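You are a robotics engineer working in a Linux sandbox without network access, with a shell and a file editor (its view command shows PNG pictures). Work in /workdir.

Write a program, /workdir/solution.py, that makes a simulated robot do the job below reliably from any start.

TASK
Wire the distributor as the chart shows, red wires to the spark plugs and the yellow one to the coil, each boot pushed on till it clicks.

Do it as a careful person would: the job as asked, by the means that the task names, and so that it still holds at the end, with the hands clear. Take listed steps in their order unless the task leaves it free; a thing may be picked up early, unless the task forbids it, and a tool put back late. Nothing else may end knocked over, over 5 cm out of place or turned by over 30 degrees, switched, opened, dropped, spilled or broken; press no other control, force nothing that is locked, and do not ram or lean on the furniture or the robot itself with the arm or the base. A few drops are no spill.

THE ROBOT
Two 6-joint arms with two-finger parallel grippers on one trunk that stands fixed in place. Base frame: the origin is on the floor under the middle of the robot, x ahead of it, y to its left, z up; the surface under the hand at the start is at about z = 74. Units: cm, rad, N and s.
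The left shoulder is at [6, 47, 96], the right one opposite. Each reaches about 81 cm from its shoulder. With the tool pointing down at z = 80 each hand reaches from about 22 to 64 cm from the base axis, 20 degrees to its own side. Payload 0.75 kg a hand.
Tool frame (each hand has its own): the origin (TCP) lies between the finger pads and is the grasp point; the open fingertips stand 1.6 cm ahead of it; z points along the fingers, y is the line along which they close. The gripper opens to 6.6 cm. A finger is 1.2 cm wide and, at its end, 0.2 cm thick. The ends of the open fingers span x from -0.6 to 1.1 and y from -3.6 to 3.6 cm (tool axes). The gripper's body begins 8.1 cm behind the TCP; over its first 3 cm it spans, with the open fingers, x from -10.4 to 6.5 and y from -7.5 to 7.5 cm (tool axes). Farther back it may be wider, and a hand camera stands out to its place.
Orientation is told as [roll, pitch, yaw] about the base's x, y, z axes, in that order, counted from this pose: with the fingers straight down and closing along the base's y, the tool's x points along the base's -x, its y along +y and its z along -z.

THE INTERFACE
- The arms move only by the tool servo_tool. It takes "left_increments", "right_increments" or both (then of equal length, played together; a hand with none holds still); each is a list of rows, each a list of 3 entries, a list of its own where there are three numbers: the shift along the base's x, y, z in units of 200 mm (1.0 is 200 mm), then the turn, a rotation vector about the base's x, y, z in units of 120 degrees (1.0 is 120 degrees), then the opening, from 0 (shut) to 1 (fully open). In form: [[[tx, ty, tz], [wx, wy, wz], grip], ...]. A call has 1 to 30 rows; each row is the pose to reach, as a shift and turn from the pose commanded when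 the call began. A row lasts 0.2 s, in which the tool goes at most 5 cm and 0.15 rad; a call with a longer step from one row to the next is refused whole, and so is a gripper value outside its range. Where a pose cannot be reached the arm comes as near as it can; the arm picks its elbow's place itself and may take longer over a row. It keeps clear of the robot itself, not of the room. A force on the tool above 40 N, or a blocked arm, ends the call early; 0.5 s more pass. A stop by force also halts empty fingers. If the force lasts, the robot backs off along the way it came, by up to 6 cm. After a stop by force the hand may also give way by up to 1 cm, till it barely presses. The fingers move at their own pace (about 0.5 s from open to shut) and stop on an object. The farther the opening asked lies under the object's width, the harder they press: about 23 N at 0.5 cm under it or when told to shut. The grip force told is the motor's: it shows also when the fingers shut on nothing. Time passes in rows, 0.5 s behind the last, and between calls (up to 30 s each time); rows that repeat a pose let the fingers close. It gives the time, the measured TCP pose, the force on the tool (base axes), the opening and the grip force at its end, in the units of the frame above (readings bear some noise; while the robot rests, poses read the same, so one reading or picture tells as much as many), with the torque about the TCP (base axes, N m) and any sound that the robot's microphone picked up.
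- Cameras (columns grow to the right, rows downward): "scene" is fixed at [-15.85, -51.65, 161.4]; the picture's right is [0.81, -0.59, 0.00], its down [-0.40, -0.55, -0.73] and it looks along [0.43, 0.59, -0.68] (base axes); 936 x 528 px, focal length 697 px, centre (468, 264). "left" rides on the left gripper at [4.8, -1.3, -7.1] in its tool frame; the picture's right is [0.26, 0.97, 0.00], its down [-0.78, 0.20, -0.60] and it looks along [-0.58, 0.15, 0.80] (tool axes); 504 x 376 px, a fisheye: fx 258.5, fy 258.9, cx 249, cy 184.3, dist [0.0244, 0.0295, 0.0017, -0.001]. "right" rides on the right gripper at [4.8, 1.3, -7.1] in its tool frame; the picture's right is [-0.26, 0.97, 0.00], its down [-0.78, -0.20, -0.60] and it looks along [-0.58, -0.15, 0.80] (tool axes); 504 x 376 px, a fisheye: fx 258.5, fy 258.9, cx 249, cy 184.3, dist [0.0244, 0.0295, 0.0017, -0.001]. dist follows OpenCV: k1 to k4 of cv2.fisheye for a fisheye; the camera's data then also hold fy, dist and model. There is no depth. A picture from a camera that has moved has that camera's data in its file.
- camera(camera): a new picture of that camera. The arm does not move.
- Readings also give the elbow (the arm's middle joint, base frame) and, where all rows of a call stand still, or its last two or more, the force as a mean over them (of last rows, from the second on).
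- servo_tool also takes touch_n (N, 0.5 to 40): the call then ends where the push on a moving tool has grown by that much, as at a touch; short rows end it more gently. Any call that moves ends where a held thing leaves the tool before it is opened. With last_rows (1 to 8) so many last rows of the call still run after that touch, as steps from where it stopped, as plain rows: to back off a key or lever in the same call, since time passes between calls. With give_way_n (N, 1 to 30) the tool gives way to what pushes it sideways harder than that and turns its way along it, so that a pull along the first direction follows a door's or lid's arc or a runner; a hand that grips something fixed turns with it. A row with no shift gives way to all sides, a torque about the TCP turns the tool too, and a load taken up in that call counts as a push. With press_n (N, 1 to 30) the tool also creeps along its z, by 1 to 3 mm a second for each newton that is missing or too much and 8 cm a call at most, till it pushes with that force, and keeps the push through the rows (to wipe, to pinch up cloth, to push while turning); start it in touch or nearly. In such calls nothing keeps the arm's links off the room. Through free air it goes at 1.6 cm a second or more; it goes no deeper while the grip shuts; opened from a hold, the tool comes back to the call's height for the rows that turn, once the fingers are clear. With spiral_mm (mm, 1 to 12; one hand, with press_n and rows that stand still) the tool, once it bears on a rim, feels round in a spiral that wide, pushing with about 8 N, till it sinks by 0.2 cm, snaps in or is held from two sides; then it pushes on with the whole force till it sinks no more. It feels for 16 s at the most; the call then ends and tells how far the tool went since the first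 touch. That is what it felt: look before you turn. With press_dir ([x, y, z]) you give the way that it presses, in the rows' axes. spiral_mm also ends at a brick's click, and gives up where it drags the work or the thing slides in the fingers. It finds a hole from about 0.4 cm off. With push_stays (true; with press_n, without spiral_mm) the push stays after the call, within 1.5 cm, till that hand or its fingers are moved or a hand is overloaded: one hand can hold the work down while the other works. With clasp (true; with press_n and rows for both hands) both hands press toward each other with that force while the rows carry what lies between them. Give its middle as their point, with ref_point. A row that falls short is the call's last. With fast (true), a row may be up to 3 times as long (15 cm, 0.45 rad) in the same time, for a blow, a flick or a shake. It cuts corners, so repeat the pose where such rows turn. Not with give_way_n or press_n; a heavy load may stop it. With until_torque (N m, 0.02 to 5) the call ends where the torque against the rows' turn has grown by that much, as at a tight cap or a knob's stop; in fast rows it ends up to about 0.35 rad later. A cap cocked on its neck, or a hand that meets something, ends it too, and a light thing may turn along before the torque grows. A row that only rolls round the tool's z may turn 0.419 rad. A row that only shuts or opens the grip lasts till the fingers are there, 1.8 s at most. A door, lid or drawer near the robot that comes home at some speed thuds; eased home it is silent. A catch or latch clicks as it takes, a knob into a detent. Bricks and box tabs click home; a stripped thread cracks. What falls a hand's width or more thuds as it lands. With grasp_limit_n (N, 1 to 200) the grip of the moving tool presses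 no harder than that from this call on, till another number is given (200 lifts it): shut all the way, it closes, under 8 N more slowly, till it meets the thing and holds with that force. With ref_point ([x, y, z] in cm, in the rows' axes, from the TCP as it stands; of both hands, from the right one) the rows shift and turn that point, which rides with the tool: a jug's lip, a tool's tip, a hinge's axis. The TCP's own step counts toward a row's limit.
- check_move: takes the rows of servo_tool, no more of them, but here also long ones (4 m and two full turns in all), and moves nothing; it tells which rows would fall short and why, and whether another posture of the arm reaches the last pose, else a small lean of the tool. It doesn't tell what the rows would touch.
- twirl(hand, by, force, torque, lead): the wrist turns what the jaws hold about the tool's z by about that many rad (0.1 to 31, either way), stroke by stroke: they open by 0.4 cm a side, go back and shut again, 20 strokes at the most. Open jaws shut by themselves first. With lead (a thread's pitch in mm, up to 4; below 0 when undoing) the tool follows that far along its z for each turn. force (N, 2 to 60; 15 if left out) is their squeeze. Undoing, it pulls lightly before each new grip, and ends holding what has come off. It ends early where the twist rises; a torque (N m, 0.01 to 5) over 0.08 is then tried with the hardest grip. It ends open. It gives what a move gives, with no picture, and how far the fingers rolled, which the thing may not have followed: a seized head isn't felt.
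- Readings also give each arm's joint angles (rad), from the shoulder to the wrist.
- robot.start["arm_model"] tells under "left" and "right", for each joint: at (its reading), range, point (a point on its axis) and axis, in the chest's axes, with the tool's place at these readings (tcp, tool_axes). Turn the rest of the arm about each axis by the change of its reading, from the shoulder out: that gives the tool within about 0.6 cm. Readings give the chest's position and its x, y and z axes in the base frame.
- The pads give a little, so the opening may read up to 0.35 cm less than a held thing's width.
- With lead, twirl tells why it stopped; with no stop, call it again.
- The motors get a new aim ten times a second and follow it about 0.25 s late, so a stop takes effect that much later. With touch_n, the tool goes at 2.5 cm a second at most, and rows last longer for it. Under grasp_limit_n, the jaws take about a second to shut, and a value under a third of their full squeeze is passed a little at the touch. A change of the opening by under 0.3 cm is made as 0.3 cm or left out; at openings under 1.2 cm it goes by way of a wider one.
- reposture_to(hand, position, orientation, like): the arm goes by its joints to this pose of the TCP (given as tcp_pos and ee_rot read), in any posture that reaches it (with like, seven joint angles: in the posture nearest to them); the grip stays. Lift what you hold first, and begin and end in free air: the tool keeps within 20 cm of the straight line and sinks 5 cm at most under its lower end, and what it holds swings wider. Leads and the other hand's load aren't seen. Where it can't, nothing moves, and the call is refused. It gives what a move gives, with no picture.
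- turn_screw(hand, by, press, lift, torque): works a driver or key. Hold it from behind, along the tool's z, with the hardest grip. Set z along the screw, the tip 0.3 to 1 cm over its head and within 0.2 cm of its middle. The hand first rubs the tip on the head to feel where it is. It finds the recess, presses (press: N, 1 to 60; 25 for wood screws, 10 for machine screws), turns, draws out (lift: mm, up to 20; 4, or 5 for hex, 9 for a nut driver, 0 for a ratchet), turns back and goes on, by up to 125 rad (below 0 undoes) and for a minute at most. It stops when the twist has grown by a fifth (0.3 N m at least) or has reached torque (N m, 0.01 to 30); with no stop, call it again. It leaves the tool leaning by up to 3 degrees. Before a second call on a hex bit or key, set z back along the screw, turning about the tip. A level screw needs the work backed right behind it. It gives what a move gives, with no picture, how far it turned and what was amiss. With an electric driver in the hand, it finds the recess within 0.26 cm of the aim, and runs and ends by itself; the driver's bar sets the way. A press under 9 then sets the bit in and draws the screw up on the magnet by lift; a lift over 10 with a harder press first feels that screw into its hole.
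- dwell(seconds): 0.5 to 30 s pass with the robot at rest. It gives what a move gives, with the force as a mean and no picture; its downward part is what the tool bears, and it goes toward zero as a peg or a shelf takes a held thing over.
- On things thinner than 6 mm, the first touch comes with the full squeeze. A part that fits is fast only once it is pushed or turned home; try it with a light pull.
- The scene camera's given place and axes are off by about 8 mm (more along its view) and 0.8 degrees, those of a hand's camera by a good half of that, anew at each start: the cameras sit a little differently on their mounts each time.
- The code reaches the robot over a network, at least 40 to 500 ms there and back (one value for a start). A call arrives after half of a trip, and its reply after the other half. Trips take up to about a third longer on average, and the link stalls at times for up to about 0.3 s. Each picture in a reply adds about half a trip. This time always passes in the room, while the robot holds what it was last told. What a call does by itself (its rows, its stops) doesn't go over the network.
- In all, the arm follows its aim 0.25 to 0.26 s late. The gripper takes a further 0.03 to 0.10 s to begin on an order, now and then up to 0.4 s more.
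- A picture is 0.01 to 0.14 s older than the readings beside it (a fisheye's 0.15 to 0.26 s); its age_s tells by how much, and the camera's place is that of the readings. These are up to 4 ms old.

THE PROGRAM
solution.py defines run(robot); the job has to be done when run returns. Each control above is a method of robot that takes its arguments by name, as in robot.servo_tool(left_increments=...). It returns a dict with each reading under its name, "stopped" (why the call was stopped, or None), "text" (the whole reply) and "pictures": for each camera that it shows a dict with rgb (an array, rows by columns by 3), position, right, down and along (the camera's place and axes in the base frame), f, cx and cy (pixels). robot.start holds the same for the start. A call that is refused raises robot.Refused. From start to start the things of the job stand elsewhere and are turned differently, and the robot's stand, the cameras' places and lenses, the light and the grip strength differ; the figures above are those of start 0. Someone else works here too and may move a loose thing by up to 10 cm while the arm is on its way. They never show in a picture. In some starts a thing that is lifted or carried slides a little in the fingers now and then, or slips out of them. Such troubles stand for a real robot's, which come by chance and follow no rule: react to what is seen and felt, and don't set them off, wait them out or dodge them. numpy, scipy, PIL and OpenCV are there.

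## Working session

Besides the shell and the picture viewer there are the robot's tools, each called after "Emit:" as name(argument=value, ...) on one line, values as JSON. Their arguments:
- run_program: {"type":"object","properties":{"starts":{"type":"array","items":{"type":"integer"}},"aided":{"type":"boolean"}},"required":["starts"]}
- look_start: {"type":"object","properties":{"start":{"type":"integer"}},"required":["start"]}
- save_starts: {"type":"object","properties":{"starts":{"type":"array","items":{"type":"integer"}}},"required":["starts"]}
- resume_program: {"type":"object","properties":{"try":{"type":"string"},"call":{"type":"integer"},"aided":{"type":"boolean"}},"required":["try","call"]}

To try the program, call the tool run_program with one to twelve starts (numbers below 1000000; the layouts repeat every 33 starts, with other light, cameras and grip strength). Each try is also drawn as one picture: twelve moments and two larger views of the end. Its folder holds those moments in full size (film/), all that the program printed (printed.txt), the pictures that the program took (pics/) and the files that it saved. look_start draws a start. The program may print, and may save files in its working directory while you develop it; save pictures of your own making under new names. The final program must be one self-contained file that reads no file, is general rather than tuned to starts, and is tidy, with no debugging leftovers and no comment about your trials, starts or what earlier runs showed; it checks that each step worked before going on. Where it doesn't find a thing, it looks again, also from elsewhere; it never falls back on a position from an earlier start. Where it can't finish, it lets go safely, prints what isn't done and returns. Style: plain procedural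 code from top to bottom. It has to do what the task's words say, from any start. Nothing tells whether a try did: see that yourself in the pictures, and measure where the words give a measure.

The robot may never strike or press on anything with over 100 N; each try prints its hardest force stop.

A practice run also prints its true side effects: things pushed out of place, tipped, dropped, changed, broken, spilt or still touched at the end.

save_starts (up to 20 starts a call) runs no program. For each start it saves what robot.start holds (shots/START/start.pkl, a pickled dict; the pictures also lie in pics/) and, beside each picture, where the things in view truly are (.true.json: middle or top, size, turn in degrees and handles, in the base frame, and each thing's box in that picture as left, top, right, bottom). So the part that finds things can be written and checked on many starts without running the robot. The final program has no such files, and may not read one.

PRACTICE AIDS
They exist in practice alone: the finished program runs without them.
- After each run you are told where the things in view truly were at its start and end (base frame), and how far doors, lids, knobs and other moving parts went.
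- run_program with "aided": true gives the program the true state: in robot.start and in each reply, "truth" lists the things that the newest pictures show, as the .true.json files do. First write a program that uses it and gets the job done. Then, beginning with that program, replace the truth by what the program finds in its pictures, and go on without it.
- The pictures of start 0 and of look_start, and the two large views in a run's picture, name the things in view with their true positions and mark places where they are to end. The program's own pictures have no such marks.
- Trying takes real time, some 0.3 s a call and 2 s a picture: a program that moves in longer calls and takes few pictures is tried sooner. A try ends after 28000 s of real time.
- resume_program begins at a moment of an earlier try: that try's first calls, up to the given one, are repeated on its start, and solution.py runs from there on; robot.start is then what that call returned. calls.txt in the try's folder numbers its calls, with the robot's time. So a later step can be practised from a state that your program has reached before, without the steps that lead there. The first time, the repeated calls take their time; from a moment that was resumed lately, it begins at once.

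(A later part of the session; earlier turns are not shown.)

```bash
cd /workdir && cat src/p3.py src/p4.py
```

```text
# ----------------------------------------------------------------- clearance

# Upright prisms: middle x and y, half sizes, rounding, height over the table.
FIXTURES = [(7.6, 0, 13.75, 17.9, 0, 1.95), (14.6, 0, 6.25, 16.6, 0, 7.85), (17.65, 0, 2.5, 15.7, 0.4, 11.9),
            (17.7, 8, 0, 0, 1.6, 12.65), (0, 0, 0, 0, 5, 10.05), (0, 6, 1.5, 0.8, 0.2, 6.8),
            (-0.5, -12.5, 0, 0, 2.75, 10.35)]
CHART = (40, 32, 13, 32, 0, 29)
ROBOT_STAND = (-20, 0, 37.5, 80, 0, 9.5)
FULL_WIDTH = 6.6


def prism_distance(points, prisms):
    prisms = np.array(prisms, np.float32)
    x, y, z = np.moveaxis(points.astype(np.float32), -1, 0)[..., None]
    dx, dy = np.abs(x - prisms[:, 0]) - prisms[:, 2], np.abs(y - prisms[:, 1]) - prisms[:, 3]
    side = np.hypot(np.maximum(dx, 0), np.maximum(dy, 0)) + np.minimum(np.maximum(dx, dy), 0) - prisms[:, 4]
    top = z - prisms[:, 5]
    return (np.hypot(np.maximum(side, 0), np.maximum(top, 0)) + np.minimum(np.maximum(side, top), 0)).min(-1)


def hand_balls(hand, width, held=None):
    """Balls (x, y, z, radius) that cover the gripper and the boot that it holds."""
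    balls = [(x, y, -9.8, 2.8) for x in (-1.7, 1.7) for y in (-6, -2, 2, 6)]
    balls += [(5.5, -1.5 * SIDE[hand], -8.1, 2.2), (-8.2, 0, -12.4, 4), (-3, 0, -14, 5), (0, 0, -20, 5.5)]
    for z in (1.4, 0.5, -0.8, -2.4, -4.2, -6.2):
        half, radius = np.interp(z, FINGER[:, 0], FINGER[:, 1]), np.interp(z, FINGER[:, 0], FINGER[:, 2]) / 2
        balls += [(0.2 + x * (half - radius), y * (width / 2 + radius), z, radius) for x in (-1, 1) for y in (-1, 1)]
    if held is not None:
        balls += [(*(held @ [0, 0, z, 1])[:3], 0.9) for z in (0.6, 2, 3.4)]
    return np.array(balls)


def clearance(job, poses, balls, without=None):
    """The gap between the hand at each pose and the nearest fixed thing or seated boot."""
    prisms = FIXTURES + [CHART]
    for name, (x, y, z) in POSTS.items():
        if name in job["seated"] and name != without:
            prisms += [(x, y, 0, 0, 0.9, z + 3.3), (x, y, 0, 0, 0.45, z + 6)]
        elif name != without:
            prisms += [(x, y, 0, 0, 0.87, z), (x, y, 0, 0, 0.45, z + 2)]
    to_engine, flat, gaps = invert(engine_pose(job["values"])), poses.reshape(-1, 4, 4), []
    for first in range(0, len(flat), 200):
        points = place(flat[first:first + 200], balls[:, :3])
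        local = place(to_engine, points)
        gap = np.minimum(prism_distance(local, prisms), prism_distance(points - TABLE * UP, [ROBOT_STAND]))
        gaps.append((np.minimum(gap, local[..., 2]) - balls[:, 3]).min(-1))
    return np.concatenate(gaps).reshape(poses.shape[:-2])


# -------------------------------------------------------------------- motion

def tool_pose(job, hand, joints=None):
    """Where the tool truly is at these joint readings."""
    arm = job[hand]
    return forward(arm, (arm["joints"] if joints is None else joints) + joint_error(job["values"], hand))


def joints_for(job, hand, T):
    return inverse(job[hand], T) - joint_error(job["values"], hand)


def take_readings(job, reply):
    for hand in HANDS:
        arm = job[hand]
        R = Rotation.from_euler("xyz", reply[hand + "_ee_rot"]).as_matrix() * [-1, 1, -1]
        arm["joints"] = inverse(arm, pose(R, reply[hand + "_tcp_pos"]))
        arm["width"], arm["force"] = reply[hand + "_width"], np.array(reply[hand + "_contact_force"])


def slack(arm, joints):
    """Where friction and weight leave each joint against its command, going forward and going back."""
    out = length((forward(arm, joints) @ [0, 0, -HAND / 2, 1] - [*arm["shoulder"], 0])[:2])
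    return 1e-3 * np.array([[-3, 0.25 * out - 7, -3, -4, -4, -4], [4, 0.9 * out, 13, 4, 4, 4]])


def command(job, hand, aims, grip=None, **options):
    """Sends commanded joint angles as rows; returns the reply."""
    arm = job[hand]
    arm["grip"] = arm["grip"] if grip is None else grip
    origin, poses = forward(arm, arm["joints"] - arm["lag"]), forward(arm, np.array(aims))
    turns = Rotation.from_matrix(poses[:, :3, :3] @ origin[:3, :3].T).as_rotvec() / np.radians(120)
    rows = [[list(step), list(turn), arm["grip"]]
            for step, turn in zip(((poses[:, :3, 3] - origin[:3, 3]) / 20).tolist(), turns.tolist())]
    reply = job["robot"].servo_tool(**{hand + "_increments": rows}, **options)
    take_readings(job, reply)
    arm["lag"] = slack(arm, arm["joints"]).mean(0) if reply["stopped"] else arm["joints"] - aims[-1]
    note("  cmd", hand, len(rows), "t", reply["t"], "F", arm["force"], "w", arm["width"], reply["stopped"], "snap" * ("snap" in reply["text"]))  # dev
    return reply


def follow(job, hand, knots, grip=None, pace=1.0, **options):
    """Moves through free air along straight lines in joint space, making up for friction.

    Returns whether it came to the end.
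    """
    arm = job[hand]
    knots = np.vstack([arm["joints"], knots])
    fine = np.linspace(0, len(knots) - 1, 20 * len(knots))
    path = np.transpose([np.interp(fine, np.arange(len(knots)), joint) for joint in knots.T])
    poses = forward(arm, path)
    steps = nudge_of(invert(poses[:-1]) @ poses[1:])
    rows = np.max([length(steps[:, :3]) / 0.115, length(steps[:, 3:]) / 3.2, length(np.diff(path, axis=0)) / 0.17], 0)
    rows = np.r_[0, np.cumsum(rows)] / pace
    ticks = np.arange(np.ceil(min(rows[-1] + 3, 2.5 * np.sqrt(rows[-1]) + rows[-1]) + 0.01)) + 0.5
    speed = np.minimum(np.minimum(ticks / 2, ticks[::-1] / 4), 1)
    path = np.transpose([np.interp(np.r_[0, np.cumsum(speed)] / speed.sum() * rows[-1], rows, joint) for joint in path.T])
    aims, lag = [], arm["lag"]
    for before, joints in zip(path, path[1:]):
        ahead, back = slack(arm, joints)
        lag = np.clip(lag - 8 * (joints - before), ahead, back)
        aims.append(joints - lag)
    aims += [aims[-1]] * (1 + (len(aims) > 6))
    for first in range(0, len(aims), 30):
        if command(job, hand, aims[first:first + 30], grip, **options)["stopped"]:
            return False
    note("   miss", forward(arm, arm["joints"])[:3, 3] - forward(arm, knots[-1])[:3, 3], "mrad", np.round(1e3 * (arm["joints"] - knots[-1])), "moved", np.round(1e3 * (knots[-1] - knots[0])), "at", knots[-1])  # dev
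    arm["lag"] = np.clip(arm["lag"], ahead, back)
    return True


def slide(job, hand, goal, grip=None, pace=1.0, **options):
    """Moves the tool to a pose along a straight line."""
    here = tool_pose(job, hand)
    step = nudge_of(invert(here) @ goal)
    parts = np.linspace(0, 1, 2 + int(length(step[3:]) / 1.5))[1:, None]
    return follow(job, hand, joints_for(job, hand, here @ nudge(parts * step)), grip, pace, **options)


def route(job, hand, goal, held=None, tether=None):
    """Joint angles to pass on a clear way to a pose: straight, or up and over."""
    arm = job[hand]
    here, lifts = tool_pose(job, hand), grid([0, 5, 10, 17], [0, 4, 9, 16], [0, 1])
    ends = np.stack([shift(lifts[:, :1] * UP) @ here, shift(lifts[:, 1:2] * UP) @ goal], 1)
    knots = joints_for(job, hand, ends)
    middle = tool_pose(job, hand, knots.mean(1))
    middle[:, :3, 3] += lifts[:, 2:] * (ends[:, :, :3, 3].mean(1) + 3 * UP - middle[:, :3, 3])
    middle = np.where(lifts[:, 2:] > 0, joints_for(job, hand, middle), knots.mean(1))
    knots = np.stack([arm["joints"] + 0 * middle, knots[:, 0], middle, knots[:, 1],
                      joints_for(job, hand, goal) + 0 * middle], 1)
    parts = np.linspace(0, 1, 8)[1:, None]
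    paths = (knots[:, :-1, None] + parts * np.diff(knots, axis=1)[:, :, None]).reshape(len(knots), -1, 6)
    poses, balls = tool_pose(job, hand, paths), hand_balls(hand, max(arm["width"], 2), held)
    wanted = 4.0
    for end in (here, goal):
        apart = length(place(poses, balls[:, :3]) - place(end, balls[:, :3])).min(-1)
        wanted = np.minimum(wanted, clearance(job, end, balls) + 0.4 * apart)
    lack = np.maximum(wanted - clearance(job, poses, balls), 0)
    cost = length(np.diff(poses[..., :3, 3], axis=1)).sum(1) + 8 * length(np.diff(knots, axis=1)).sum(1)
    cost += 20 * lack.max(1) + 3 * (lack ** 2).sum(1) + 300 * np.maximum(-joint_room(paths[:, 7:]).min(1), 0)
    if tether is not None:
        taut = length((poses @ held @ [0, 0, BOOT_LENGTH + 2, 1])[..., :3] - tether).max(1)
        cost += 10 * np.maximum(taut - 20, 0) ** 1.5
    note("  route", lifts[cost.argmin()], "lack %.1f" % lack[cost.argmin()].max())  # dev
    return knots[cost.argmin(), 1:]


def travel(job, hand, goal, grip=None):
    return follow(job, hand, route(job, hand, goal), grip)


def look(job, camera):
    """A new view, with the camera's pose as the calibration has it."""
    view = view_of(job, camera, job["robot"].camera(camera=camera)["pictures"][camera])
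    view["tracked"] = calibrate(job, view)
    view["pose"] = camera_pose(job, view, job["values"])
    record(job, view)  # dev
    return view


GAZE = 0.35


def gazing(job, hand, target, distance, heading, pitch, spin=0.0):
    """Tool poses from which the camera sees a target ahead of the fingertips."""
    R = tool_axes(heading, pitch) @ about(2, np.asarray(spin)) @ about(1, np.asarray(GAZE))
    eye = target - np.asarray(distance)[..., None] * tool_axes(heading, pitch)[..., 2]
    return pose(R, eye - R @ job[hand]["mount"][:3, 3])


# --------------------------------------------------------------------- boots

BOOT_RADIUS = 0.9
TILTS = np.radians([0, 22, 40, 56])
YELLOW_PARTS = np.array([(0, 6.4, 5.1), (-0.5, -12.5, 7.0)])  # the vacuum unit and the coil's label


def stencil(tilt):
    """Points just inside (weight > 0) and outside the silhouette of a boot tilted toward the eye."""
    canvas = np.zeros((81, 201), np.uint8)
    for z in np.arange(0, BOOT_LENGTH + 1.2, 0.05):
        radius = 20 * np.interp(z, *np.transpose(BOOT_PROFILE), right=0.3)
        middle = (round(100 + 20 * (z - BOOT_LENGTH / 2) * np.cos(tilt)), 40)
        cv2.ellipse(canvas, middle, (round(radius * np.sin(tilt)), round(radius)), 0, 0, 360, 1, -1)
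    depth = cv2.distanceTransform(canvas, cv2.DIST_L2, 5) - cv2.distanceTransform(1 - canvas, cv2.DIST_L2, 5)
    cells = grid(np.arange(2, 200, 7), np.arange(4, 80, 6))
    points, depth = (cells - [100, 40]) / 20, depth[cells[:, 1], cells[:, 0]] / 20
    inner = depth > 0.12
    outer = (depth < -0.15) & (depth > -0.6) & (points[:, 0] < (BOOT_LENGTH / 2 + 0.8) * np.cos(tilt))
    return points[inner | outer], (inner / inner.sum() - outer / outer.sum())[inner | outer]


STENCILS = [stencil(tilt) for tilt in TILTS]


def coverage(view, colour):
    """1 where the picture has a wire's colour, 0 where it has not."""
    return np.clip((view[colour] - 0.42) / 0.45, 0, 1)


def best_stencil(view, cover, ray, distance):
    """The silhouette that suits a blob best: its score, middle, direction and tilt."""
    right = unit(np.cross([0, 1, 0], ray))
    turn, offset, scale = grid(np.arange(0, 2 * np.pi, 0.2), [0, 0.45, 0.9, 1.35], [0.87, 1, 1.13]).T[..., None]
    along = np.cos(turn) * right + np.sin(turn) * np.cross(ray, right)
    axes = np.stack([along, np.cross(ray, along)], 1)
    best = (-1,)
    for tilt, (points, weights) in zip(TILTS, STENCILS):
        middles = scale * distance * ray + offset * np.cos(tilt) * along
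        pixels = project(view, middles[:, None] + points @ axes)
        scores = np.where(inside(view, pixels), sample(cover, pixels), 0.5) @ weights
        if scores.max() > best[0]:
            best = scores.max(), middles[scores.argmax()], along[scores.argmax()], tilt
    return best


def fit_boot(view, colour, guess, turn=0.25, spread=0.5):
    """Fits a boot to its edges, from a pose in the camera's frame; returns a sighting or None.

    A sighting has the boot's middle and axis as its state, and their covariance.
    """
    def slopes(T):
        return np.block([[np.cross(np.eye(3), middle_of(T) - T[:3, 3]).T @ T[:3, :3], T[:3, :3]],
                         [np.cross(np.eye(3), T[:3, 2]).T @ T[:3, :3], np.zeros((3, 3))]])

    distance, ray = length(middle_of(guess)), unit(middle_of(guess))
    pixel, deep = distance / view["f"], guess[:3, :3].T @ ray
    about_middle = np.eye(6)
    about_middle[3, 1], about_middle[4, 0] = -BOOT_LENGTH / 2, BOOT_LENGTH / 2
    prior = np.diag([turn, turn, 0.001, spread, spread, spread]) ** 2
    prior[3:, 3:] += np.outer(deep, deep) * (0.1 * spread * distance) ** 2
    reaches = [r for r in (14, 10, 7, 5) if r < spread / pixel] + [4, 3, 2, 2]
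    change, doubt, met, sought = align(BOOT, [view], [guess], about_middle @ prior @ about_middle.T, reaches, colour)
    if met[0] < max(10, 0.4 * sought[0]):
        return None
    T, ray = view["pose"] @ guess @ nudge(change), view["pose"][:3, :3] @ ray
    doubt = slopes(T) @ doubt @ slopes(T).T + np.diag([0.1, 0.1, 0.1, 0.03, 0.03, 0.03]) ** 2
    doubt += np.kron(np.diag([0.35 * pixel * distance, 0.1 + pixel]) ** 2, np.outer(ray, ray))
    return {"state": np.r_[middle_of(T), T[:3, 2]], "doubt": doubt, "fit": met[0] / sought[0],
            "view": view, "colour": colour}


def sightings(job, view, colour):
    """For each blob that looks like a boot, what it may be: tilted toward the eye or away."""
    cover = coverage(view, colour)
    depth = cv2.distanceTransform(np.uint8(cover > 0.6), cv2.DIST_L2, 5)
    depth[view["fingers"] > 0] = 0
    eye, found = view["pose"][:3, 3], []
    for _ in range(60):
        radius, pixel = depth.max(), np.array(np.unravel_index(depth.argmax(), depth.shape)[::-1])
        if radius < 4:
            break
        cv2.circle(depth, pixel.tolist(), int(2 * radius), 0, -1)
        rays = sight(view, pixel + radius * np.array([[0, 0], [1, 0], [0, 1]]))
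        distance, way = BOOT_RADIUS / length(rays[1:] - rays[0]).mean(), view["pose"][:3, :3] @ rays[0]
        if (eye + 0.75 * distance * way)[2] < TABLE or not 6 < distance < 48:
            continue
        parts = place(engine_pose(job["values"]), YELLOW_PARTS) - eye
        if colour == "yellow" and length(np.cross(parts, way)).min() < 3.2:
            continue
        score, middle, along, tilt = best_stencil(view, cover, rays[0], distance)
        if score < 0.68:
            continue
        axes = [np.cos(t) * along + np.sin(t) * rays[0] for t in (tilt + 0.1, -tilt - 0.1)]
        fits = [s for s in (fit_boot(view, colour, boot_pose(middle, axis)) for axis in axes) if s]
        fits = [dict(s, score=score) for s in fits if possible(job, s)]
        if fits and all(length(unit(fits[0]["state"][:3] - eye) - unit(other[0]["state"][:3] - eye)) * distance > 1
                        for other in found):
            found.append(sorted(fits, key=lambda s: -s["fit"]))
    return found


def possible(job, boot):
    """Whether a boot could be there: over the table and outside the engine."""
    middle, give = boot["state"][:3], 2.5 * np.sqrt(np.trace(boot["doubt"][:3, :3]))
    local = place(invert(engine_pose(job["values"])), middle[None])
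    return middle[2] > TABLE + 0.9 - give and prism_distance(local, FIXTURES + [CHART])[0] > 0.7 - min(give, 1)


def corrected(boot, rows, values, noise):
    """A sighting with a measurement of some rows of its state added, and that one's surprise."""
    miss, weight = values - boot["state"][rows], np.linalg.inv(boot["doubt"][np.ix_(rows, rows)] + noise)
    gain = boot["doubt"][:, rows] @ weight
    doubt = boot["doubt"] - gain @ boot["doubt"][rows]
    return dict(boot, state=boot["state"] + gain @ miss, doubt=doubt), miss @ weight @ miss


def merged(new, old):
    noise = old["doubt"] + np.diag([0.25, 0.25, 0.25, 0.05, 0.05, 0.05]) ** 2
    return corrected(new, list(range(6)), old["state"], noise)


def laid_down(boot):
    """The sighting as a boot that lies on the table, and how surprising that is."""
    return corrected(boot, [2, 5], np.array([TABLE + BOOT_RADIUS, 0]), np.diag([0.05, 0.03]) ** 2)


def trace_cable(boot, reach):
    """Points of the cable that leaves a lying boot, as far as it can be followed."""
    view = boot["view"]
    cover, to_camera = np.clip(view[boot["colour"]], 0, 1), invert(view["pose"])
    point, heading = boot["state"][:3] + 2.3 * boot["state"][3:], heading_of(boot["state"][3:])
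    points, bends = [point], np.linspace(-0.45, 0.45, 13)
    for step in range(reach):
        point = np.r_[point[:2], TABLE + max(0.35, 0.8 - 0.1 * step)]
        ahead = point + level(heading + bends)[:, None] * np.linspace(0.4, 2.4, 6)[:, None]
        scores = sample(cover, project(view, place(to_camera, ahead))).mean(1) - 0.3 * bends ** 2
        if scores.max() < 0.25:
            break
        heading += bends[scores.argmax()]
        point = point + level(heading)
        points.append(point)
    return np.array(points)
```

```bash
cd /workdir && cat src/p5.py src/p6.py src/p7.py; cat build.py dev/hooks.py dev/lib.py nt.sh
```

```text
# ------------------------------------------------------------------ planning

SPINS = np.radians(np.arange(0, 360, 10))
READY_WIDTH, RELEASE_WIDTH = 3.4, 2.9
STANDOFF = 6.0
OUT_OF_QUESTION = 25


def post_pose(job, post):
    return engine_pose(job["values"]) @ shift(POSTS[post])


def backed(T, distance):
    return T @ shift([0, 0, -distance])


def strain(joints):
    """The cost of working near a joint's limit, or with the elbow or wrist nearly straight."""
    return (150 * np.maximum(0.1 - joint_room(joints), 0) + 4 * np.maximum(0.85 - joints[..., 2], 0)
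            + 4 * np.maximum(0.45 - joints[..., 4], 0))


def seat_costs(job, hand, held, post):
    """The cost of seating held boots, and the joint angles, for each spin about the post."""
    tools = post_pose(job, post) @ pose(about(2, SPINS), 0 * UP) @ invert(held)[..., None, :, :]
    raised = shift(4 * UP) @ tools
    joints, balls = joints_for(job, hand, raised), hand_balls(hand, RELEASE_WIDTH)
    gap = np.minimum(clearance(job, tools, balls, post), clearance(job, backed(tools, 2), balls, post))
    cost = strain(joints) + strain(joints_for(job, hand, tools))
    return cost + 3 * np.maximum(1.2 - gap, 0) ** 2 + 40 * np.maximum(0.1 - gap, 0), joints


def bow_costs(job, hand, step):
    """The cost of each spin: a first end should let the wire hang clear, a second one not twist it."""
    if step["other"] not in job["seated"]:
        return (wrap(SPINS - SIDE[hand] * np.pi / 2) / 0.4) ** 2
    across = heading_of(np.subtract(POSTS[step["post"]], POSTS[step["other"]]))
    return (wrap(SPINS - 2 * across - np.pi + job["seated"][step["other"]]) / 1.3) ** 2


def resting_pose(boot):
    lying, surprise = laid_down(boot)
    state = (lying if surprise < 12 else boot)["state"]
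    return boot_pose(state[:3], state[3:], boot["bow"])


def plan_grasp(job, hand, boot, step):
    """The best way to hold a boot, from where it can also be seated: its cost and the pose in the hand."""
    slant, depth = grid(np.radians([40, 47, 55, 63]), [0.3, 0.7, 1.02]).T
    holds = pose(about(1, slant + np.pi), [0.2, 0, 0] + depth[:, None] * UP) @ shift(-1.45 * UP)
    held = holds[:, None] @ pose(about(2, SPINS), 0 * UP)
    tools = resting_pose(boot) @ invert(held)
    joints, balls = joints_for(job, hand, backed(tools, STANDOFF)), hand_balls(hand, READY_WIDTH)
    gap = np.minimum(clearance(job, tools, balls), clearance(job, backed(tools, 3), balls))
    cost = strain(joints) + strain(joints_for(job, hand, tools)) + 0.1 * length(joints - job[hand]["joints"])
    cost += 2 * np.maximum(0.8 - gap, 0) + 150 * np.maximum(0.12 - gap, 0)
    cost += (depth + 3 * np.abs(slant - 0.85))[:, None]
    if laid_down(boot)[1] < 12:
        tips = place(invert(boot["view"]["pose"]) @ tools, grid([-0.5, 0.2, 0.9], [-2.1, -1.6, 1.6, 2.1], [1.4]))
        pixels = project(boot["view"], tips)
        cost += 12 * sum(sample(coverage(boot["view"], colour), pixels).mean(-1) for colour in ("red", "yellow"))
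    seating, there = seat_costs(job, hand, holds, step["post"])
    spins = np.arange(len(SPINS))
    onward = seating[:, None] + bow_costs(job, hand, step)[(spins[:, None] + spins) % len(SPINS)]
    cost += (onward + 0.3 * length(there[:, None] - joints[:, :, None])).min(-1)
    best = np.unravel_index(cost.argmin(), cost.shape)
    note("  plan", hand, boot["state"], "cost %.1f slant %.0f depth %.1f roll %d gap %.2f" % (cost[best], np.degrees(slant[best[0]]), depth[best[0]], best[1] * 10, gap[best]))  # dev
    return cost[best], held[best]


def look_at(job, hand, target, distance, heading, pitch):
    """Looks at a place from as near to the given direction as the arm allows."""
    turn, lean, farther = grid(np.arange(-1.5, 1.6, 0.25), np.arange(0, 1.2, 0.15), [-4, 0, 5, 10]).T
    tools = gazing(job, hand, target, distance + farther, heading + turn, lean)
    cost = strain(joints_for(job, hand, tools)) + np.abs(turn) + 3 * np.abs(lean - pitch) + 0.15 * np.abs(farther)
    cost += 5 * np.maximum(4 - clearance(job, tools, hand_balls(hand, FULL_WIDTH)), 0)
    if cost.min() < OUT_OF_QUESTION:
        travel(job, hand, tools[cost.argmin()], 1.0)
    return look(job, hand)


# ------------------------------------------------------------------- actions

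STIFFNESS = 100 * np.array([200, 200, 300, 150, 150, 150])  # N cm/rad


def park(job, hand):
    rest = pose(tool_axes(0, 0.2), [33, 47 * SIDE[hand], 108])
    if length(tool_pose(job, hand)[:3, 3] - rest[:3, 3]) > 4:
        travel(job, hand, rest, 1.0)


def set_grip(job, hand, width):
    arm = job[hand]
    return command(job, hand, [arm["joints"] - arm["lag"]] * 2, width / FULL_WIDTH)


def free_boots(job, view, colour):
    """The boots in a view that are on no post, each as the list of what it may be."""
    eye = view["pose"][:3, 3]
    taken = np.array([middle_of(post_pose(job, post)) for post in job["seated"]]).reshape(-1, 3) - eye

    def free(boot):
        offset = boot["state"][:3] - eye
        return not np.any((length(np.cross(taken, unit(offset))) < 1.2) & (np.abs(length(taken) / length(offset) - 1) < 0.25))

    return [fits for fits in sightings(job, view, colour) if free(fits[0])]


def with_bow(job, fits, step):
    """Settles on what a blob is, and on the side to which its cable bows."""
    boot = min(fits, key=lambda s: laid_down(s)[1])
    lying, surprise = laid_down(boot)
    if surprise < 12:
        return dict(boot, bow=trace_cable(lying, 11)[-1] - lying["state"][:3])
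    boot = max(fits, key=lambda s: s["fit"] + 0.3 * s["state"][5])
    bow = middle_of(post_pose(job, step["other"])) - boot["state"][:3] if step["other"] in job["seated"] else -UP
    return dict(boot, bow=bow)


def see_again(job, hand, boot, step):
    """Looks at a boot anew; returns it (or None), and whether it is where it was."""
    blobs = free_boots(job, look(job, hand), boot["colour"])
    matches = [merged(s, boot) for fits in blobs for s in fits]
    if matches and min(surprise for _, surprise in matches) < 25:
        again, surprise = min(matches, key=lambda match: match[1] - 20 * match[0]["fit"])
        note("  again", again["state"], "surprise %.1f fit %.2f lying %.1f" % (surprise, again["fit"], laid_down(again)[1]), true_near(again["state"][:3]))  # dev
        return dict(again, bow=boot["bow"]), True
    near = [fits for fits in blobs if length(fits[0]["state"][:3] - boot["state"][:3]) < 3.2]
    note("  moved?", [(s["state"], round(x)) for s, x in matches], true_near(boot["state"][:3]))  # dev
    return (with_bow(job, near[0], step) if near else None), False


def boot_in_hand(job, hand, colour, held):
    """Measures how the boot sits between the fingers; None if it is not there."""
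    if not 1.3 < job[hand]["width"] < 2.1:
        return None
    view = look(job, hand)
    to_camera, best = invert(camera_mount(job, hand, job["values"])), None
    for pivot, slip in ((0, 0), (0.35, 0), (-0.35, 0), (0, 0.9), (0, -0.9), (0.7, 0), (-0.7, 0)):
        grip = shift((held @ [0, 0, 1.45, 1])[:3])
        guess = grip @ nudge([0, pivot, 0, 0, 0, 0]) @ invert(grip) @ held @ shift(slip * UP)
        boot = fit_boot(view, colour, to_camera @ guess, 0.15, 0.4)
        if boot and (best is None or boot["fit"] > best["fit"]):
            best = boot
        if best and best["fit"] > 0.8:
            break
    if best is None:
        return None
    tool = view["pose"] @ to_camera
    held = invert(tool) @ boot_pose(best["state"][:3], best["state"][3:], (tool @ held)[:3, 0])
    note("  held mouth", held[:3, 3], "axis", held[:3, 2], "fit %.2f" % best["fit"], "world", best["state"], true_near(best["state"][:3]))  # dev
    return held


def pick(job, hand, boot, step):
    """Homes in on a boot and grips it; returns its pose in the hand, or None."""
    held, steady, close = None, False, False
    for _ in range(9):
        if not steady:
            if close:
                slide(job, hand, backed(tool_pose(job, hand), STANDOFF))
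            cost, held = plan_grasp(job, hand, boot, step)
            if cost > OUT_OF_QUESTION:
                return None
        goal = resting_pose(boot) @ invert(held)
        off = nudge_of(invert(tool_pose(job, hand)) @ goal)
        note("  off", off)  # dev
        if steady and close and length(off[:3]) < 0.15 and length(off[3:] / [0.35, 0.4, 0.15]) < 1:
            set_grip(job, hand, 0)
            held = boot_in_hand(job, hand, boot["colour"], held)
            if held is not None and job[hand]["width"] > 1.62:
                return held
            break
        close = steady and length(off[:3]) < 0.35 and length(off[3:5]) < 2.5 and off[5] < STANDOFF + 3
        if close:
            if job[hand]["grip"] > READY_WIDTH / FULL_WIDTH:
                set_grip(job, hand, READY_WIDTH)
            if not slide(job, hand, goal, pace=0.5):
                break
        elif not travel(job, hand, backed(goal, STANDOFF), 1.0):
            break
        boot, steady = see_again(job, hand, boot, step)
        if boot is None:
            break
    if close:
        let_go(job, hand)
    return None


def let_go(job, hand):
    set_grip(job, hand, RELEASE_WIDTH)
    slide(job, hand, backed(tool_pose(job, hand), STANDOFF), pace=0.6)


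def push_home(job, hand):
    """Pushes straight down in steps of some newtons, and eases off; returns whether it clicked."""
    arm = job[hand]
    here = tool_pose(job, hand)[:3, 3]
    lever = (tool_pose(job, hand, arm["joints"] + 1e-4 * np.eye(6))[:, 2, 3] - here[2]) / 1e-4
    clicked = False
    for _ in range(7):
        aim = arm["joints"] - arm["lag"] - 3 * lever / STIFFNESS
        reply = command(job, hand, [aim])
        clicked = "snap" in reply["text"] or "click" in reply["text"]
        note("   push", tool_pose(job, hand)[:3, 3] - here, true_near(here))  # dev
        if clicked or reply["stopped"] or arm["force"][2] > 32:
            break
    command(job, hand, [arm["joints"] - slack(arm, arm["joints"]).mean(0)] * 2)
    return clicked


def seat(job, hand, held, step):
    """Carries a held boot to its post and pushes it on; returns whether it clicked."""
    post = step["post"]
    cost, joints = seat_costs(job, hand, held, post)
    cost += bow_costs(job, hand, step) + 0.3 * length(joints - job[hand]["joints"])
    spin = SPINS[cost.argmin()]
    note("  seat", post, "spin %.0f cost %.1f" % (np.degrees(spin), cost.min()), joints[cost.argmin()])  # dev

    def over(height):
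        return post_pose(job, post) @ pose(about(2, spin), height * UP) @ invert(held)

    tether = (post_pose(job, step["other"]) @ [0, 0, BOOT_LENGTH + 2, 1])[:3] if step["other"] in job["seated"] else None
    follow(job, hand, route(job, hand, over(4.2), held, tether), pace=0.7)
    pushes = 0
    for _ in range(24):
        held = boot_in_hand(job, hand, step["colour"], held)
        if held is None:
            return False
        boot = invert(post_pose(job, post)) @ tool_pose(job, hand) @ held
        aside, height, lean = length(boot[:2, 3]), boot[2, 3], length(boot[:2, 2])
        note("  over", boot[:3, 3], "lean", boot[:2, 2])  # dev
        if height < 1.6 and aside < 0.3 and lean < 0.25:
            slide(job, hand, over(0.4), pace=0.3)
            if push_home(job, hand):
                job["seated"][post] = spin
                boot_in_hand(job, hand, step["colour"], held)  # dev
                return True
            pushes += 1
            if pushes == 3:
                return False
            goal = shift(2.5 * UP) @ tool_pose(job, hand)
        elif height < 2.1:
            goal = shift((2.6 - height) * UP) @ tool_pose(job, hand)
        elif aside > 0.6 or lean > 0.15:
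            goal = over(3.4)
        else:
            goal = over(1.2 if height < 2.9 and aside < 0.15 else 2.4)
        slide(job, hand, goal, pace=0.4)
    return False


# ----------------------------------------------------------------------- job

# The chart: colour, tower and where that wire goes; and the hand on whose side it is.
WIRES = [("red", "tower 4", "plug 4", "right"), ("red", "tower 3", "plug 3", "left"),
         ("yellow", "centre tower", "coil", "right"), ("red", "tower 2", "plug 2", "left"),
         ("red", "tower 1", "plug 1", "left")]
CALIBRATION_VIEWS = np.radians([(-15, 58, -30), (-90, 58, 90), (-45, 45, 120), (-90, 45, -60), (-120, 45, 120)])


def on_engine(job, x, y, z):
    return (engine_pose(job["values"]) @ [x, y, z, 1])[:3]


def find_engine(job):
    """Looks with the scene camera, then with the hands from high up, till the engine is found."""
    for camera, y in (("scene", 0), ("left", 12), ("right", 0), ("left", 0), ("right", 12)):
        if camera in HANDS:
            lookout = gazing(job, camera, np.array([40, y, 80]), 38, -0.5 * SIDE[camera], 0.3)
            follow(job, camera, inverse(job[camera], lookout))
        view = view_of(job, camera, job["robot"].camera(camera=camera)["pictures"][camera])
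        search_engine(job, view)
        found = calibrate(job, view)
        if camera in HANDS:
            follow(job, camera, inverse(job[camera], pose(tool_axes(0, 0.2), [33, 47 * SIDE[camera], 108])))
        if found:
            return True
    return False


def calibrate_arm(job, hand):
    for angles in CALIBRATION_VIEWS * [SIDE[hand], 1, SIDE[hand]]:
        T = gazing(job, hand, on_engine(job, 5, 0, 8), 26, *angles)
        if joint_room(joints_for(job, hand, T)) > 0 and clearance(job, T, hand_balls(hand, FULL_WIDTH)) > 2.5:
            travel(job, hand, T)
            look(job, hand)


def choose_boot(job, step):
    """Looks round for the boot to take next; returns the hand and the boot, or None."""
    hand, other = step["hand"], step["other"]
    if other in job["seated"]:
        x, y, _ = POSTS[other] + 23 * level(job["seated"][other])
        places = [(x, y, 6, 26, 0.6), (x, y, 3, 32, 0.2)]
    else:
        places = [(-6, 30 * SIDE[hand], 0, 32, 0.1), (0, 36 * SIDE[hand], 0, 32, 0.1), (20, 30 * SIDE[hand], 0, 32, 0.2)]
    for x, y, z, distance, pitch in places:
        view = look_at(job, hand, on_engine(job, x, y, z), distance, 0, pitch)
        options = []
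        for fits in free_boots(job, view, step["colour"]):
            boot = with_bow(job, fits, step)
            if other in job["seated"]:
                reach = middle_of(post_pose(job, other)) - boot["state"][:3]
                doubt = 6 * (laid_down(boot)[1] < 12) + 6 * (1 - unit(reach[:2]) @ unit(boot["state"][3:5]))
                doubt += 5 * max(length(reach) - 29, 0)
            else:
                doubt = 0.1 * abs((invert(engine_pose(job["values"])) @ [*boot["state"][:3], 1])[1])
            note("  option", boot["state"], "doubt %.1f" % doubt, "bow", boot["bow"], true_near(boot["state"][:3]))  # dev
            if doubt < 8:
                options.append((doubt + plan_grasp(job, hand, boot, step)[0], boot))
        if options and min(cost for cost, _ in options) < OUT_OF_QUESTION:
            return hand, min(options, key=lambda option: option[0])[1]
    return None


def fit_end(job, step):
    for _ in range(4):
        note("=== step", step, "call", CALLS[0])  # dev
        choice = choose_boot(job, step)
        if choice is None:
            continue
        hand, boot = choice
        held = pick(job, hand, boot, step)
        if held is None:
            continue
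        done = seat(job, hand, held, step)
        let_go(job, hand)
        look(job, hand)  # dev
        look(job, "scene")  # dev
        if done:
            return True
    return False


def run(robot):
    job = new_job(robot)
    for hand in HANDS:
        job[hand]["lag"] = slack(job[hand], job[hand]["joints"]).mean(0)
        follow(job, hand, inverse(job[hand], pose(tool_axes(0, 0.2), [33, 47 * SIDE[hand], 108])), 1.0)
    if not find_engine(job):
        print("The engine was not found; no wire is fitted.")
        return
    for hand in HANDS:
        calibrate_arm(job, hand)
        park(job, hand)
    for colour, tower, end, hand in WIRES:
        for post, other in ((tower, end), (end, tower)):
            if not fit_end(job, {"colour": colour, "post": post, "other": other, "hand": hand}):
                print("Not done:", post)
                break
        park(job, hand)
import sys,glob,re
# build.py dev [extra files] | final
mode=sys.argv[1]
src=''.join(open(f).read() for f in sorted(glob.glob('/workdir/src/p[0-9].py')))
if mode=='final':
    src=''.join(l for l in src.splitlines(True) if not l.rstrip().endswith('# dev'))
else:
    src+='\n'+open('/workdir/dev/hooks.py').read()+''.join(open(f).read() for f in sys.argv[2:])
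open('/workdir/solution.py','w').write(src); compile(src,'solution.py','exec')
import pickle,time
np.set_printoptions(precision=2,suppress=True,linewidth=190)
LOG=[]; TRUTH=[None]
NOTES=open('notes.txt','w',buffering=1)
def note(*a): print(*a,file=NOTES)
def record(job,view):
    LOG.append({k:x for k,x in view.items() if k not in('smooth','look','red','yellow','rgb','fingers')}|{'png':cv2.imencode('.png',view['rgb'])[1],'truth':TRUTH[0],'values':job['values'].copy(),'doubt':job['doubt'].astype(np.float32),'seated':dict(job['seated']),'width':{h:job[h]['width'] for h in HANDS},'call':CALLS[0],'mount':{h:job[h]['mount'] for h in HANDS},'shoulder':{h:job[h]['shoulder'] for h in HANDS}})
CALLS=[0]
class Spy:
    def __init__(s,rb): s.rb=rb; s.start=rb.start; s.Refused=rb.Refused; TRUTH[0]=rb.start.get('truth')
    def __getattr__(s,n):
        def f(**k):
            r=getattr(s.rb,n)(**k); CALLS[0]+=1
            if 'truth' in r: TRUTH[0]=r['truth']
            if r.get('stopped') or 'heard' in r.get('text','') or 'reach' in r.get('text',''): note('   TEXT',CALLS[0],' | '.join(l for l in r['text'].splitlines() if not l.startswith(('left_','right_','chest','t:'))))
            return r
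        return f
def wrapped(fn):
    def run(robot):
        t=time.process_time()
        try: fn(Spy(robot))
        finally:
            pickle.dump(LOG,open('log.pkl','wb')); note('cpu',time.process_time()-t,'calls',CALLS[0])
    return run
if 'run' in globals(): run=wrapped(run)
def true_near(p):
    T=TRUTH[0]
    if not T: return ''
    B=[t for t in (T['things'] if isinstance(T,dict) else T) if 'boot' in t['name'] and 'booster' not in t['name']]
    if not B: return ''
    t=min(B,key=lambda t:length(np.array(t['centre'])-p)); return 'TRUE %s y%d t%d'%(t['centre'],t['yaw'],t['tilt'])
import sys,os,glob,pickle,json,time,types
import numpy as np
np.set_printoptions(precision=2,suppress=True,linewidth=190)
sys.path.insert(0,'/workdir')
from mont import mont
QUIET=[False]
def note(*a):
    if not QUIET[0]: print(*a)
def record(*a): pass
for f in sorted(glob.glob('/workdir/src/p[0-9].py')): exec(compile(open(f).read(),f,'exec'))
def loadlog(run): return pickle.load(open(glob.glob(f'/workdir/runs/{run}*/log.pkl')[0],'rb'))
def runs(run): return sorted(glob.glob(f'/workdir/runs/{run}*/log.pkl'),key=lambda f:int(f.split('start')[-1].split('/')[0].split('_')[0]))
def load(f): return pickle.load(open(f,'rb'))
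def V(e): return view_of(jobof(e),e['camera'],e|{'rgb':cv2.imdecode(e['png'],1)})
def jobof(e):
    job={'values':e['values'].copy(),'doubt':e['doubt'].astype(float),'seated':e['seated'],'cables':{}}
    for h in HANDS: job[h]={'shoulder':e['shoulder'][h],'mount':e['mount'][h],'width':e['width'][h],'joints':e.get('joints'),'seen at':e.get('joints')}
    return job
def startof(s): return pickle.load(open(f'/workdir/shots/{s}/start.pkl','rb'))
def fake(s): return new_job(types.SimpleNamespace(start=startof(s)))
def dots(view,uv,s=2,col=(0,255,0),crop=None,g=.8,im=None):
    if im is None: im=np.uint8(255*(cv2.resize(view['rgb'][:,:,::-1],None,fx=s,fy=s,interpolation=cv2.INTER_CUBIC)/255.)**g)
    for u in uv:
        if np.abs(u).max()<5000: cv2.circle(im,(int(((u[0]+.5)*s-.5)*16),int(((u[1]+.5)*s-.5)*16)),14,col,-1,cv2.LINE_AA,4)
    return im[max(0,crop[1])*s:crop[3]*s,max(0,crop[0])*s:crop[2]*s] if crop else im
def trueboots(truth):
    T=truth['things'] if isinstance(truth,dict) else truth
    return [t for t in T if 'boot' in t['name']]
def true_near(p): return ''
CALLS=[0]
#!/bin/bash
# nt.sh run from to [exclude-regex]
sed -n "$2,$3p" runs/$1*/notes.txt | grep -Ev "${4:-route|miss|track|cmd.*None $}" | sed 's/  */ /g; s/\[ /[/g' | cut -c1-${W:-190}
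```

View /workdir/start0/pics/000_scene.png

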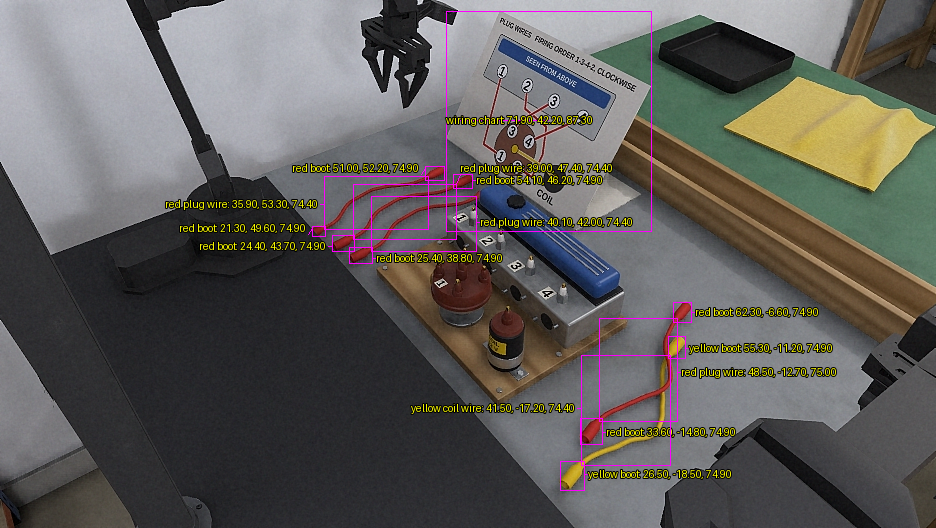

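```bash
cd /workdir && ls runs | tail -20; ls runs/013*; ls runs/013*/film; grep -n "===" runs/013*/notes.txt | cut -c1-170; cat shots/2/pics/*scene*.true.json | head -c 3500
```

```text
006_start0
007_start0
008_start0
009_start0
010_start0
010_start3
011_start0
012_start1
012_start11
012_start12
012_start13
012_start14
012_start2
012_start23
012_start28
012_start3
012_start32
012_start4
012_start5
013_start2
calls.txt
film
film.png
log.pkl
notes.txt
pics
printed.txt
solution.py
00_0s.png
01_37s.png
02_64s.png
03_110s.png
04_162s.png
05_217s.png
06_270s.png
07_360s.png
08_494s.png
09_612s.png
10_655s.png
11_703s.png
57:=== step {'colour': 'red', 'post': 'tower 4', 'other': 'plug 4', 'hand': 'right'} call 30
70:=== step {'colour': 'red', 'post': 'tower 4', 'other': 'plug 4', 'hand': 'right'} call 36
83:=== step {'colour': 'red', 'post': 'tower 4', 'other': 'plug 4', 'hand': 'right'} call 42
96:=== step {'colour': 'red', 'post': 'tower 4', 'other': 'plug 4', 'hand': 'right'} call 48
112:=== step {'colour': 'red', 'post': 'tower 3', 'other': 'plug 3', 'hand': 'left'} call 55
226:=== step {'colour': 'red', 'post': 'plug 3', 'other': 'tower 3', 'hand': 'left'} call 102
241:=== step {'colour': 'red', 'post': 'plug 3', 'other': 'tower 3', 'hand': 'left'} call 106
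317:=== step {'colour': 'red', 'post': 'plug 3', 'other': 'tower 3', 'hand': 'left'} call 131
333:=== step {'colour': 'red', 'post': 'plug 3', 'other': 'tower 3', 'hand': 'left'} call 135
352:=== step {'colour': 'yellow', 'post': 'centre tower', 'other': 'coil', 'hand': 'right'} call 140
414:=== step {'colour': 'yellow', 'post': 'coil', 'other': 'centre tower', 'hand': 'right'} call 168
456:=== step {'colour': 'yellow', 'post': 'coil', 'other': 'centre tower', 'hand': 'right'} call 185
483:=== step {'colour': 'yellow', 'post': 'coil', 'other': 'centre tower', 'hand': 'right'} call 196
510:=== step {'colour': 'yellow', 'post': 'coil', 'other': 'centre tower', 'hand': 'right'} call 207
540:=== step {'colour': 'red', 'post': 'tower 2', 'other': 'plug 2', 'hand': 'left'} call 219
627:=== step {'colour': 'red', 'post': 'plug 2', 'other': 'tower 2', 'hand': 'left'} call 256
722:=== step {'colour': 'red', 'post': 'tower 1', 'other': 'plug 1', 'hand': 'left'} call 295
871:=== step {'colour': 'red', 'post': 'plug 1', 'other': 'tower 1', 'hand': 'left'} call 361
{"time_s": 0.0, "things": [{"name": "red plug wire", "centre": [40.3, 31.5, 74.4], "corners": [[27.6, 27.7, 74.9], [27.6, 27.7, 74.9], [53.6, 30.6, 74.9], [53.6, 30.6, 74.9]], "top_z": 74.9, "box": [336, 260, 431, 286]}, {"name": "red boot", "centre": [25.7, 27.6, 74.9], "size": [1.8, 1.8, 4.2], "yaw": -84.0, "tilt": 90, "foot_top_z": [74.0, 75.8], "box": [310, 280, 336, 293]}, {"name": "red boot", "centre": [55.4, 30.9, 74.9], "size": [1.8, 1.8, 4.2], "yaw": -83.0, "tilt": 90, "foot_top_z": [74.0, 75.8]}, {"name": "red plug wire", "centre": [41.1, 38.5, 74.4], "corners": [[29.0, 33.2, 74.9], [29.0, 33.2, 74.9], [54.3, 39.1, 74.9], [54.3, 39.1, 74.9]], "top_z": 74.9, "box": [340, 245, 431, 272]}, {"name": "red boot", "centre":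 [27.1, 32.7, 74.9], "size": [1.8, 1.8, 4.2], "yaw": -77.0, "tilt": 90, "foot_top_z": [74.0, 75.8], "box": [315, 266, 340, 279]}, {"name": "red boot", "centre": [56.1, 39.5, 74.9], "size": [1.8, 1.8, 4.2], "yaw": -77.0, "tilt": 90, "foot_top_z": [74.0, 75.8]}, {"name": "red plug wire", "centre": [42.7, 45.5, 74.4], "corners": [[29.9, 42.5, 74.9], [29.9, 42.5, 74.9], [55.9, 43.7, 74.9], [55.9, 43.7, 74.9]], "top_z": 74.9, "box": [338, 231, 461, 251]}, {"name": "red boot", "centre": [28.0, 42.4, 74.9], "size": [1.8, 1.8, 4.2], "yaw": -87.0, "tilt": 90, "foot_top_z": [74.0, 75.8], "box": [316, 246, 339, 257]}, {"name": "red boot", "centre": [57.8, 43.8, 74.9], "size": [1.8, 1.8, 4.2], "yaw": -87.0, "tilt": 90, "foot_top_z": [74.0, 75.8], "box": [460, 227, 469, 235]}, {"name": "red plug wire", "centre": [48.6, -12.5, 74.4], "corners": [[35.4, -11.2, 74.9], [35.4, -11.2, 74.9], [61.3, -8.9, 74.9], [61.3, -8.9, 74.9]], "top_z": 74.9, "box": [436, 363, 610, 420]}, {"name": "red boot", "centre": [33.5, -11.3, 74.9], "size": [1.8, 1.8, 4.2], "yaw": -85.0, "tilt": 90, "foot_top_z": [74.0, 75.8], "box": [402, 406, 437, 426]}, {"name": "red boot", "centre": [63.2, -8.7, 74.9], "size": [1.8, 1.8, 4.2], "yaw": -85.0, "tilt": 90, "foot_top_z": [74.0, 75.8], "box": [606, 352, 637, 369]}, {"name": "yellow coil wire", "centre": [40.6, -23.2, 74.4], "corners": [[28.5, -17.6, 74.9], [53.7, -24.0, 74.9], [53.7, -24.0, 74.9], [28.5, -17.6, 74.9]], "top_z": 74.9, "box": [392, 445, 617, 496]}, {"name": "yellow boot", "centre": [26.7, -17.2, 74.9], "size": [1.8, 1.8, 4.2], "yaw": -104.0, "tilt": 90, "foot_top_z": [74.0, 75.8], "box": [353, 450, 392, 467]}, {"name": "yellow boot", "centre": [55.6, -24.4, 74.9], "size": [1.8, 1.8, 4.2], "yaw": -104.0, "tilt": 90, "foot_top_z": [74.0, 75.8], "box":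 [615, 439, 654, 456]}, {"name": "wiring chart", "centre": [74.0, 40.3, 87.3], "size": [42.0, 19.3, 26.5], "yaw": -84.0, "tilt": 0, "foot_top_z": [74.0, 100.5], "box": [466, 89, 646, 281]}]}
```

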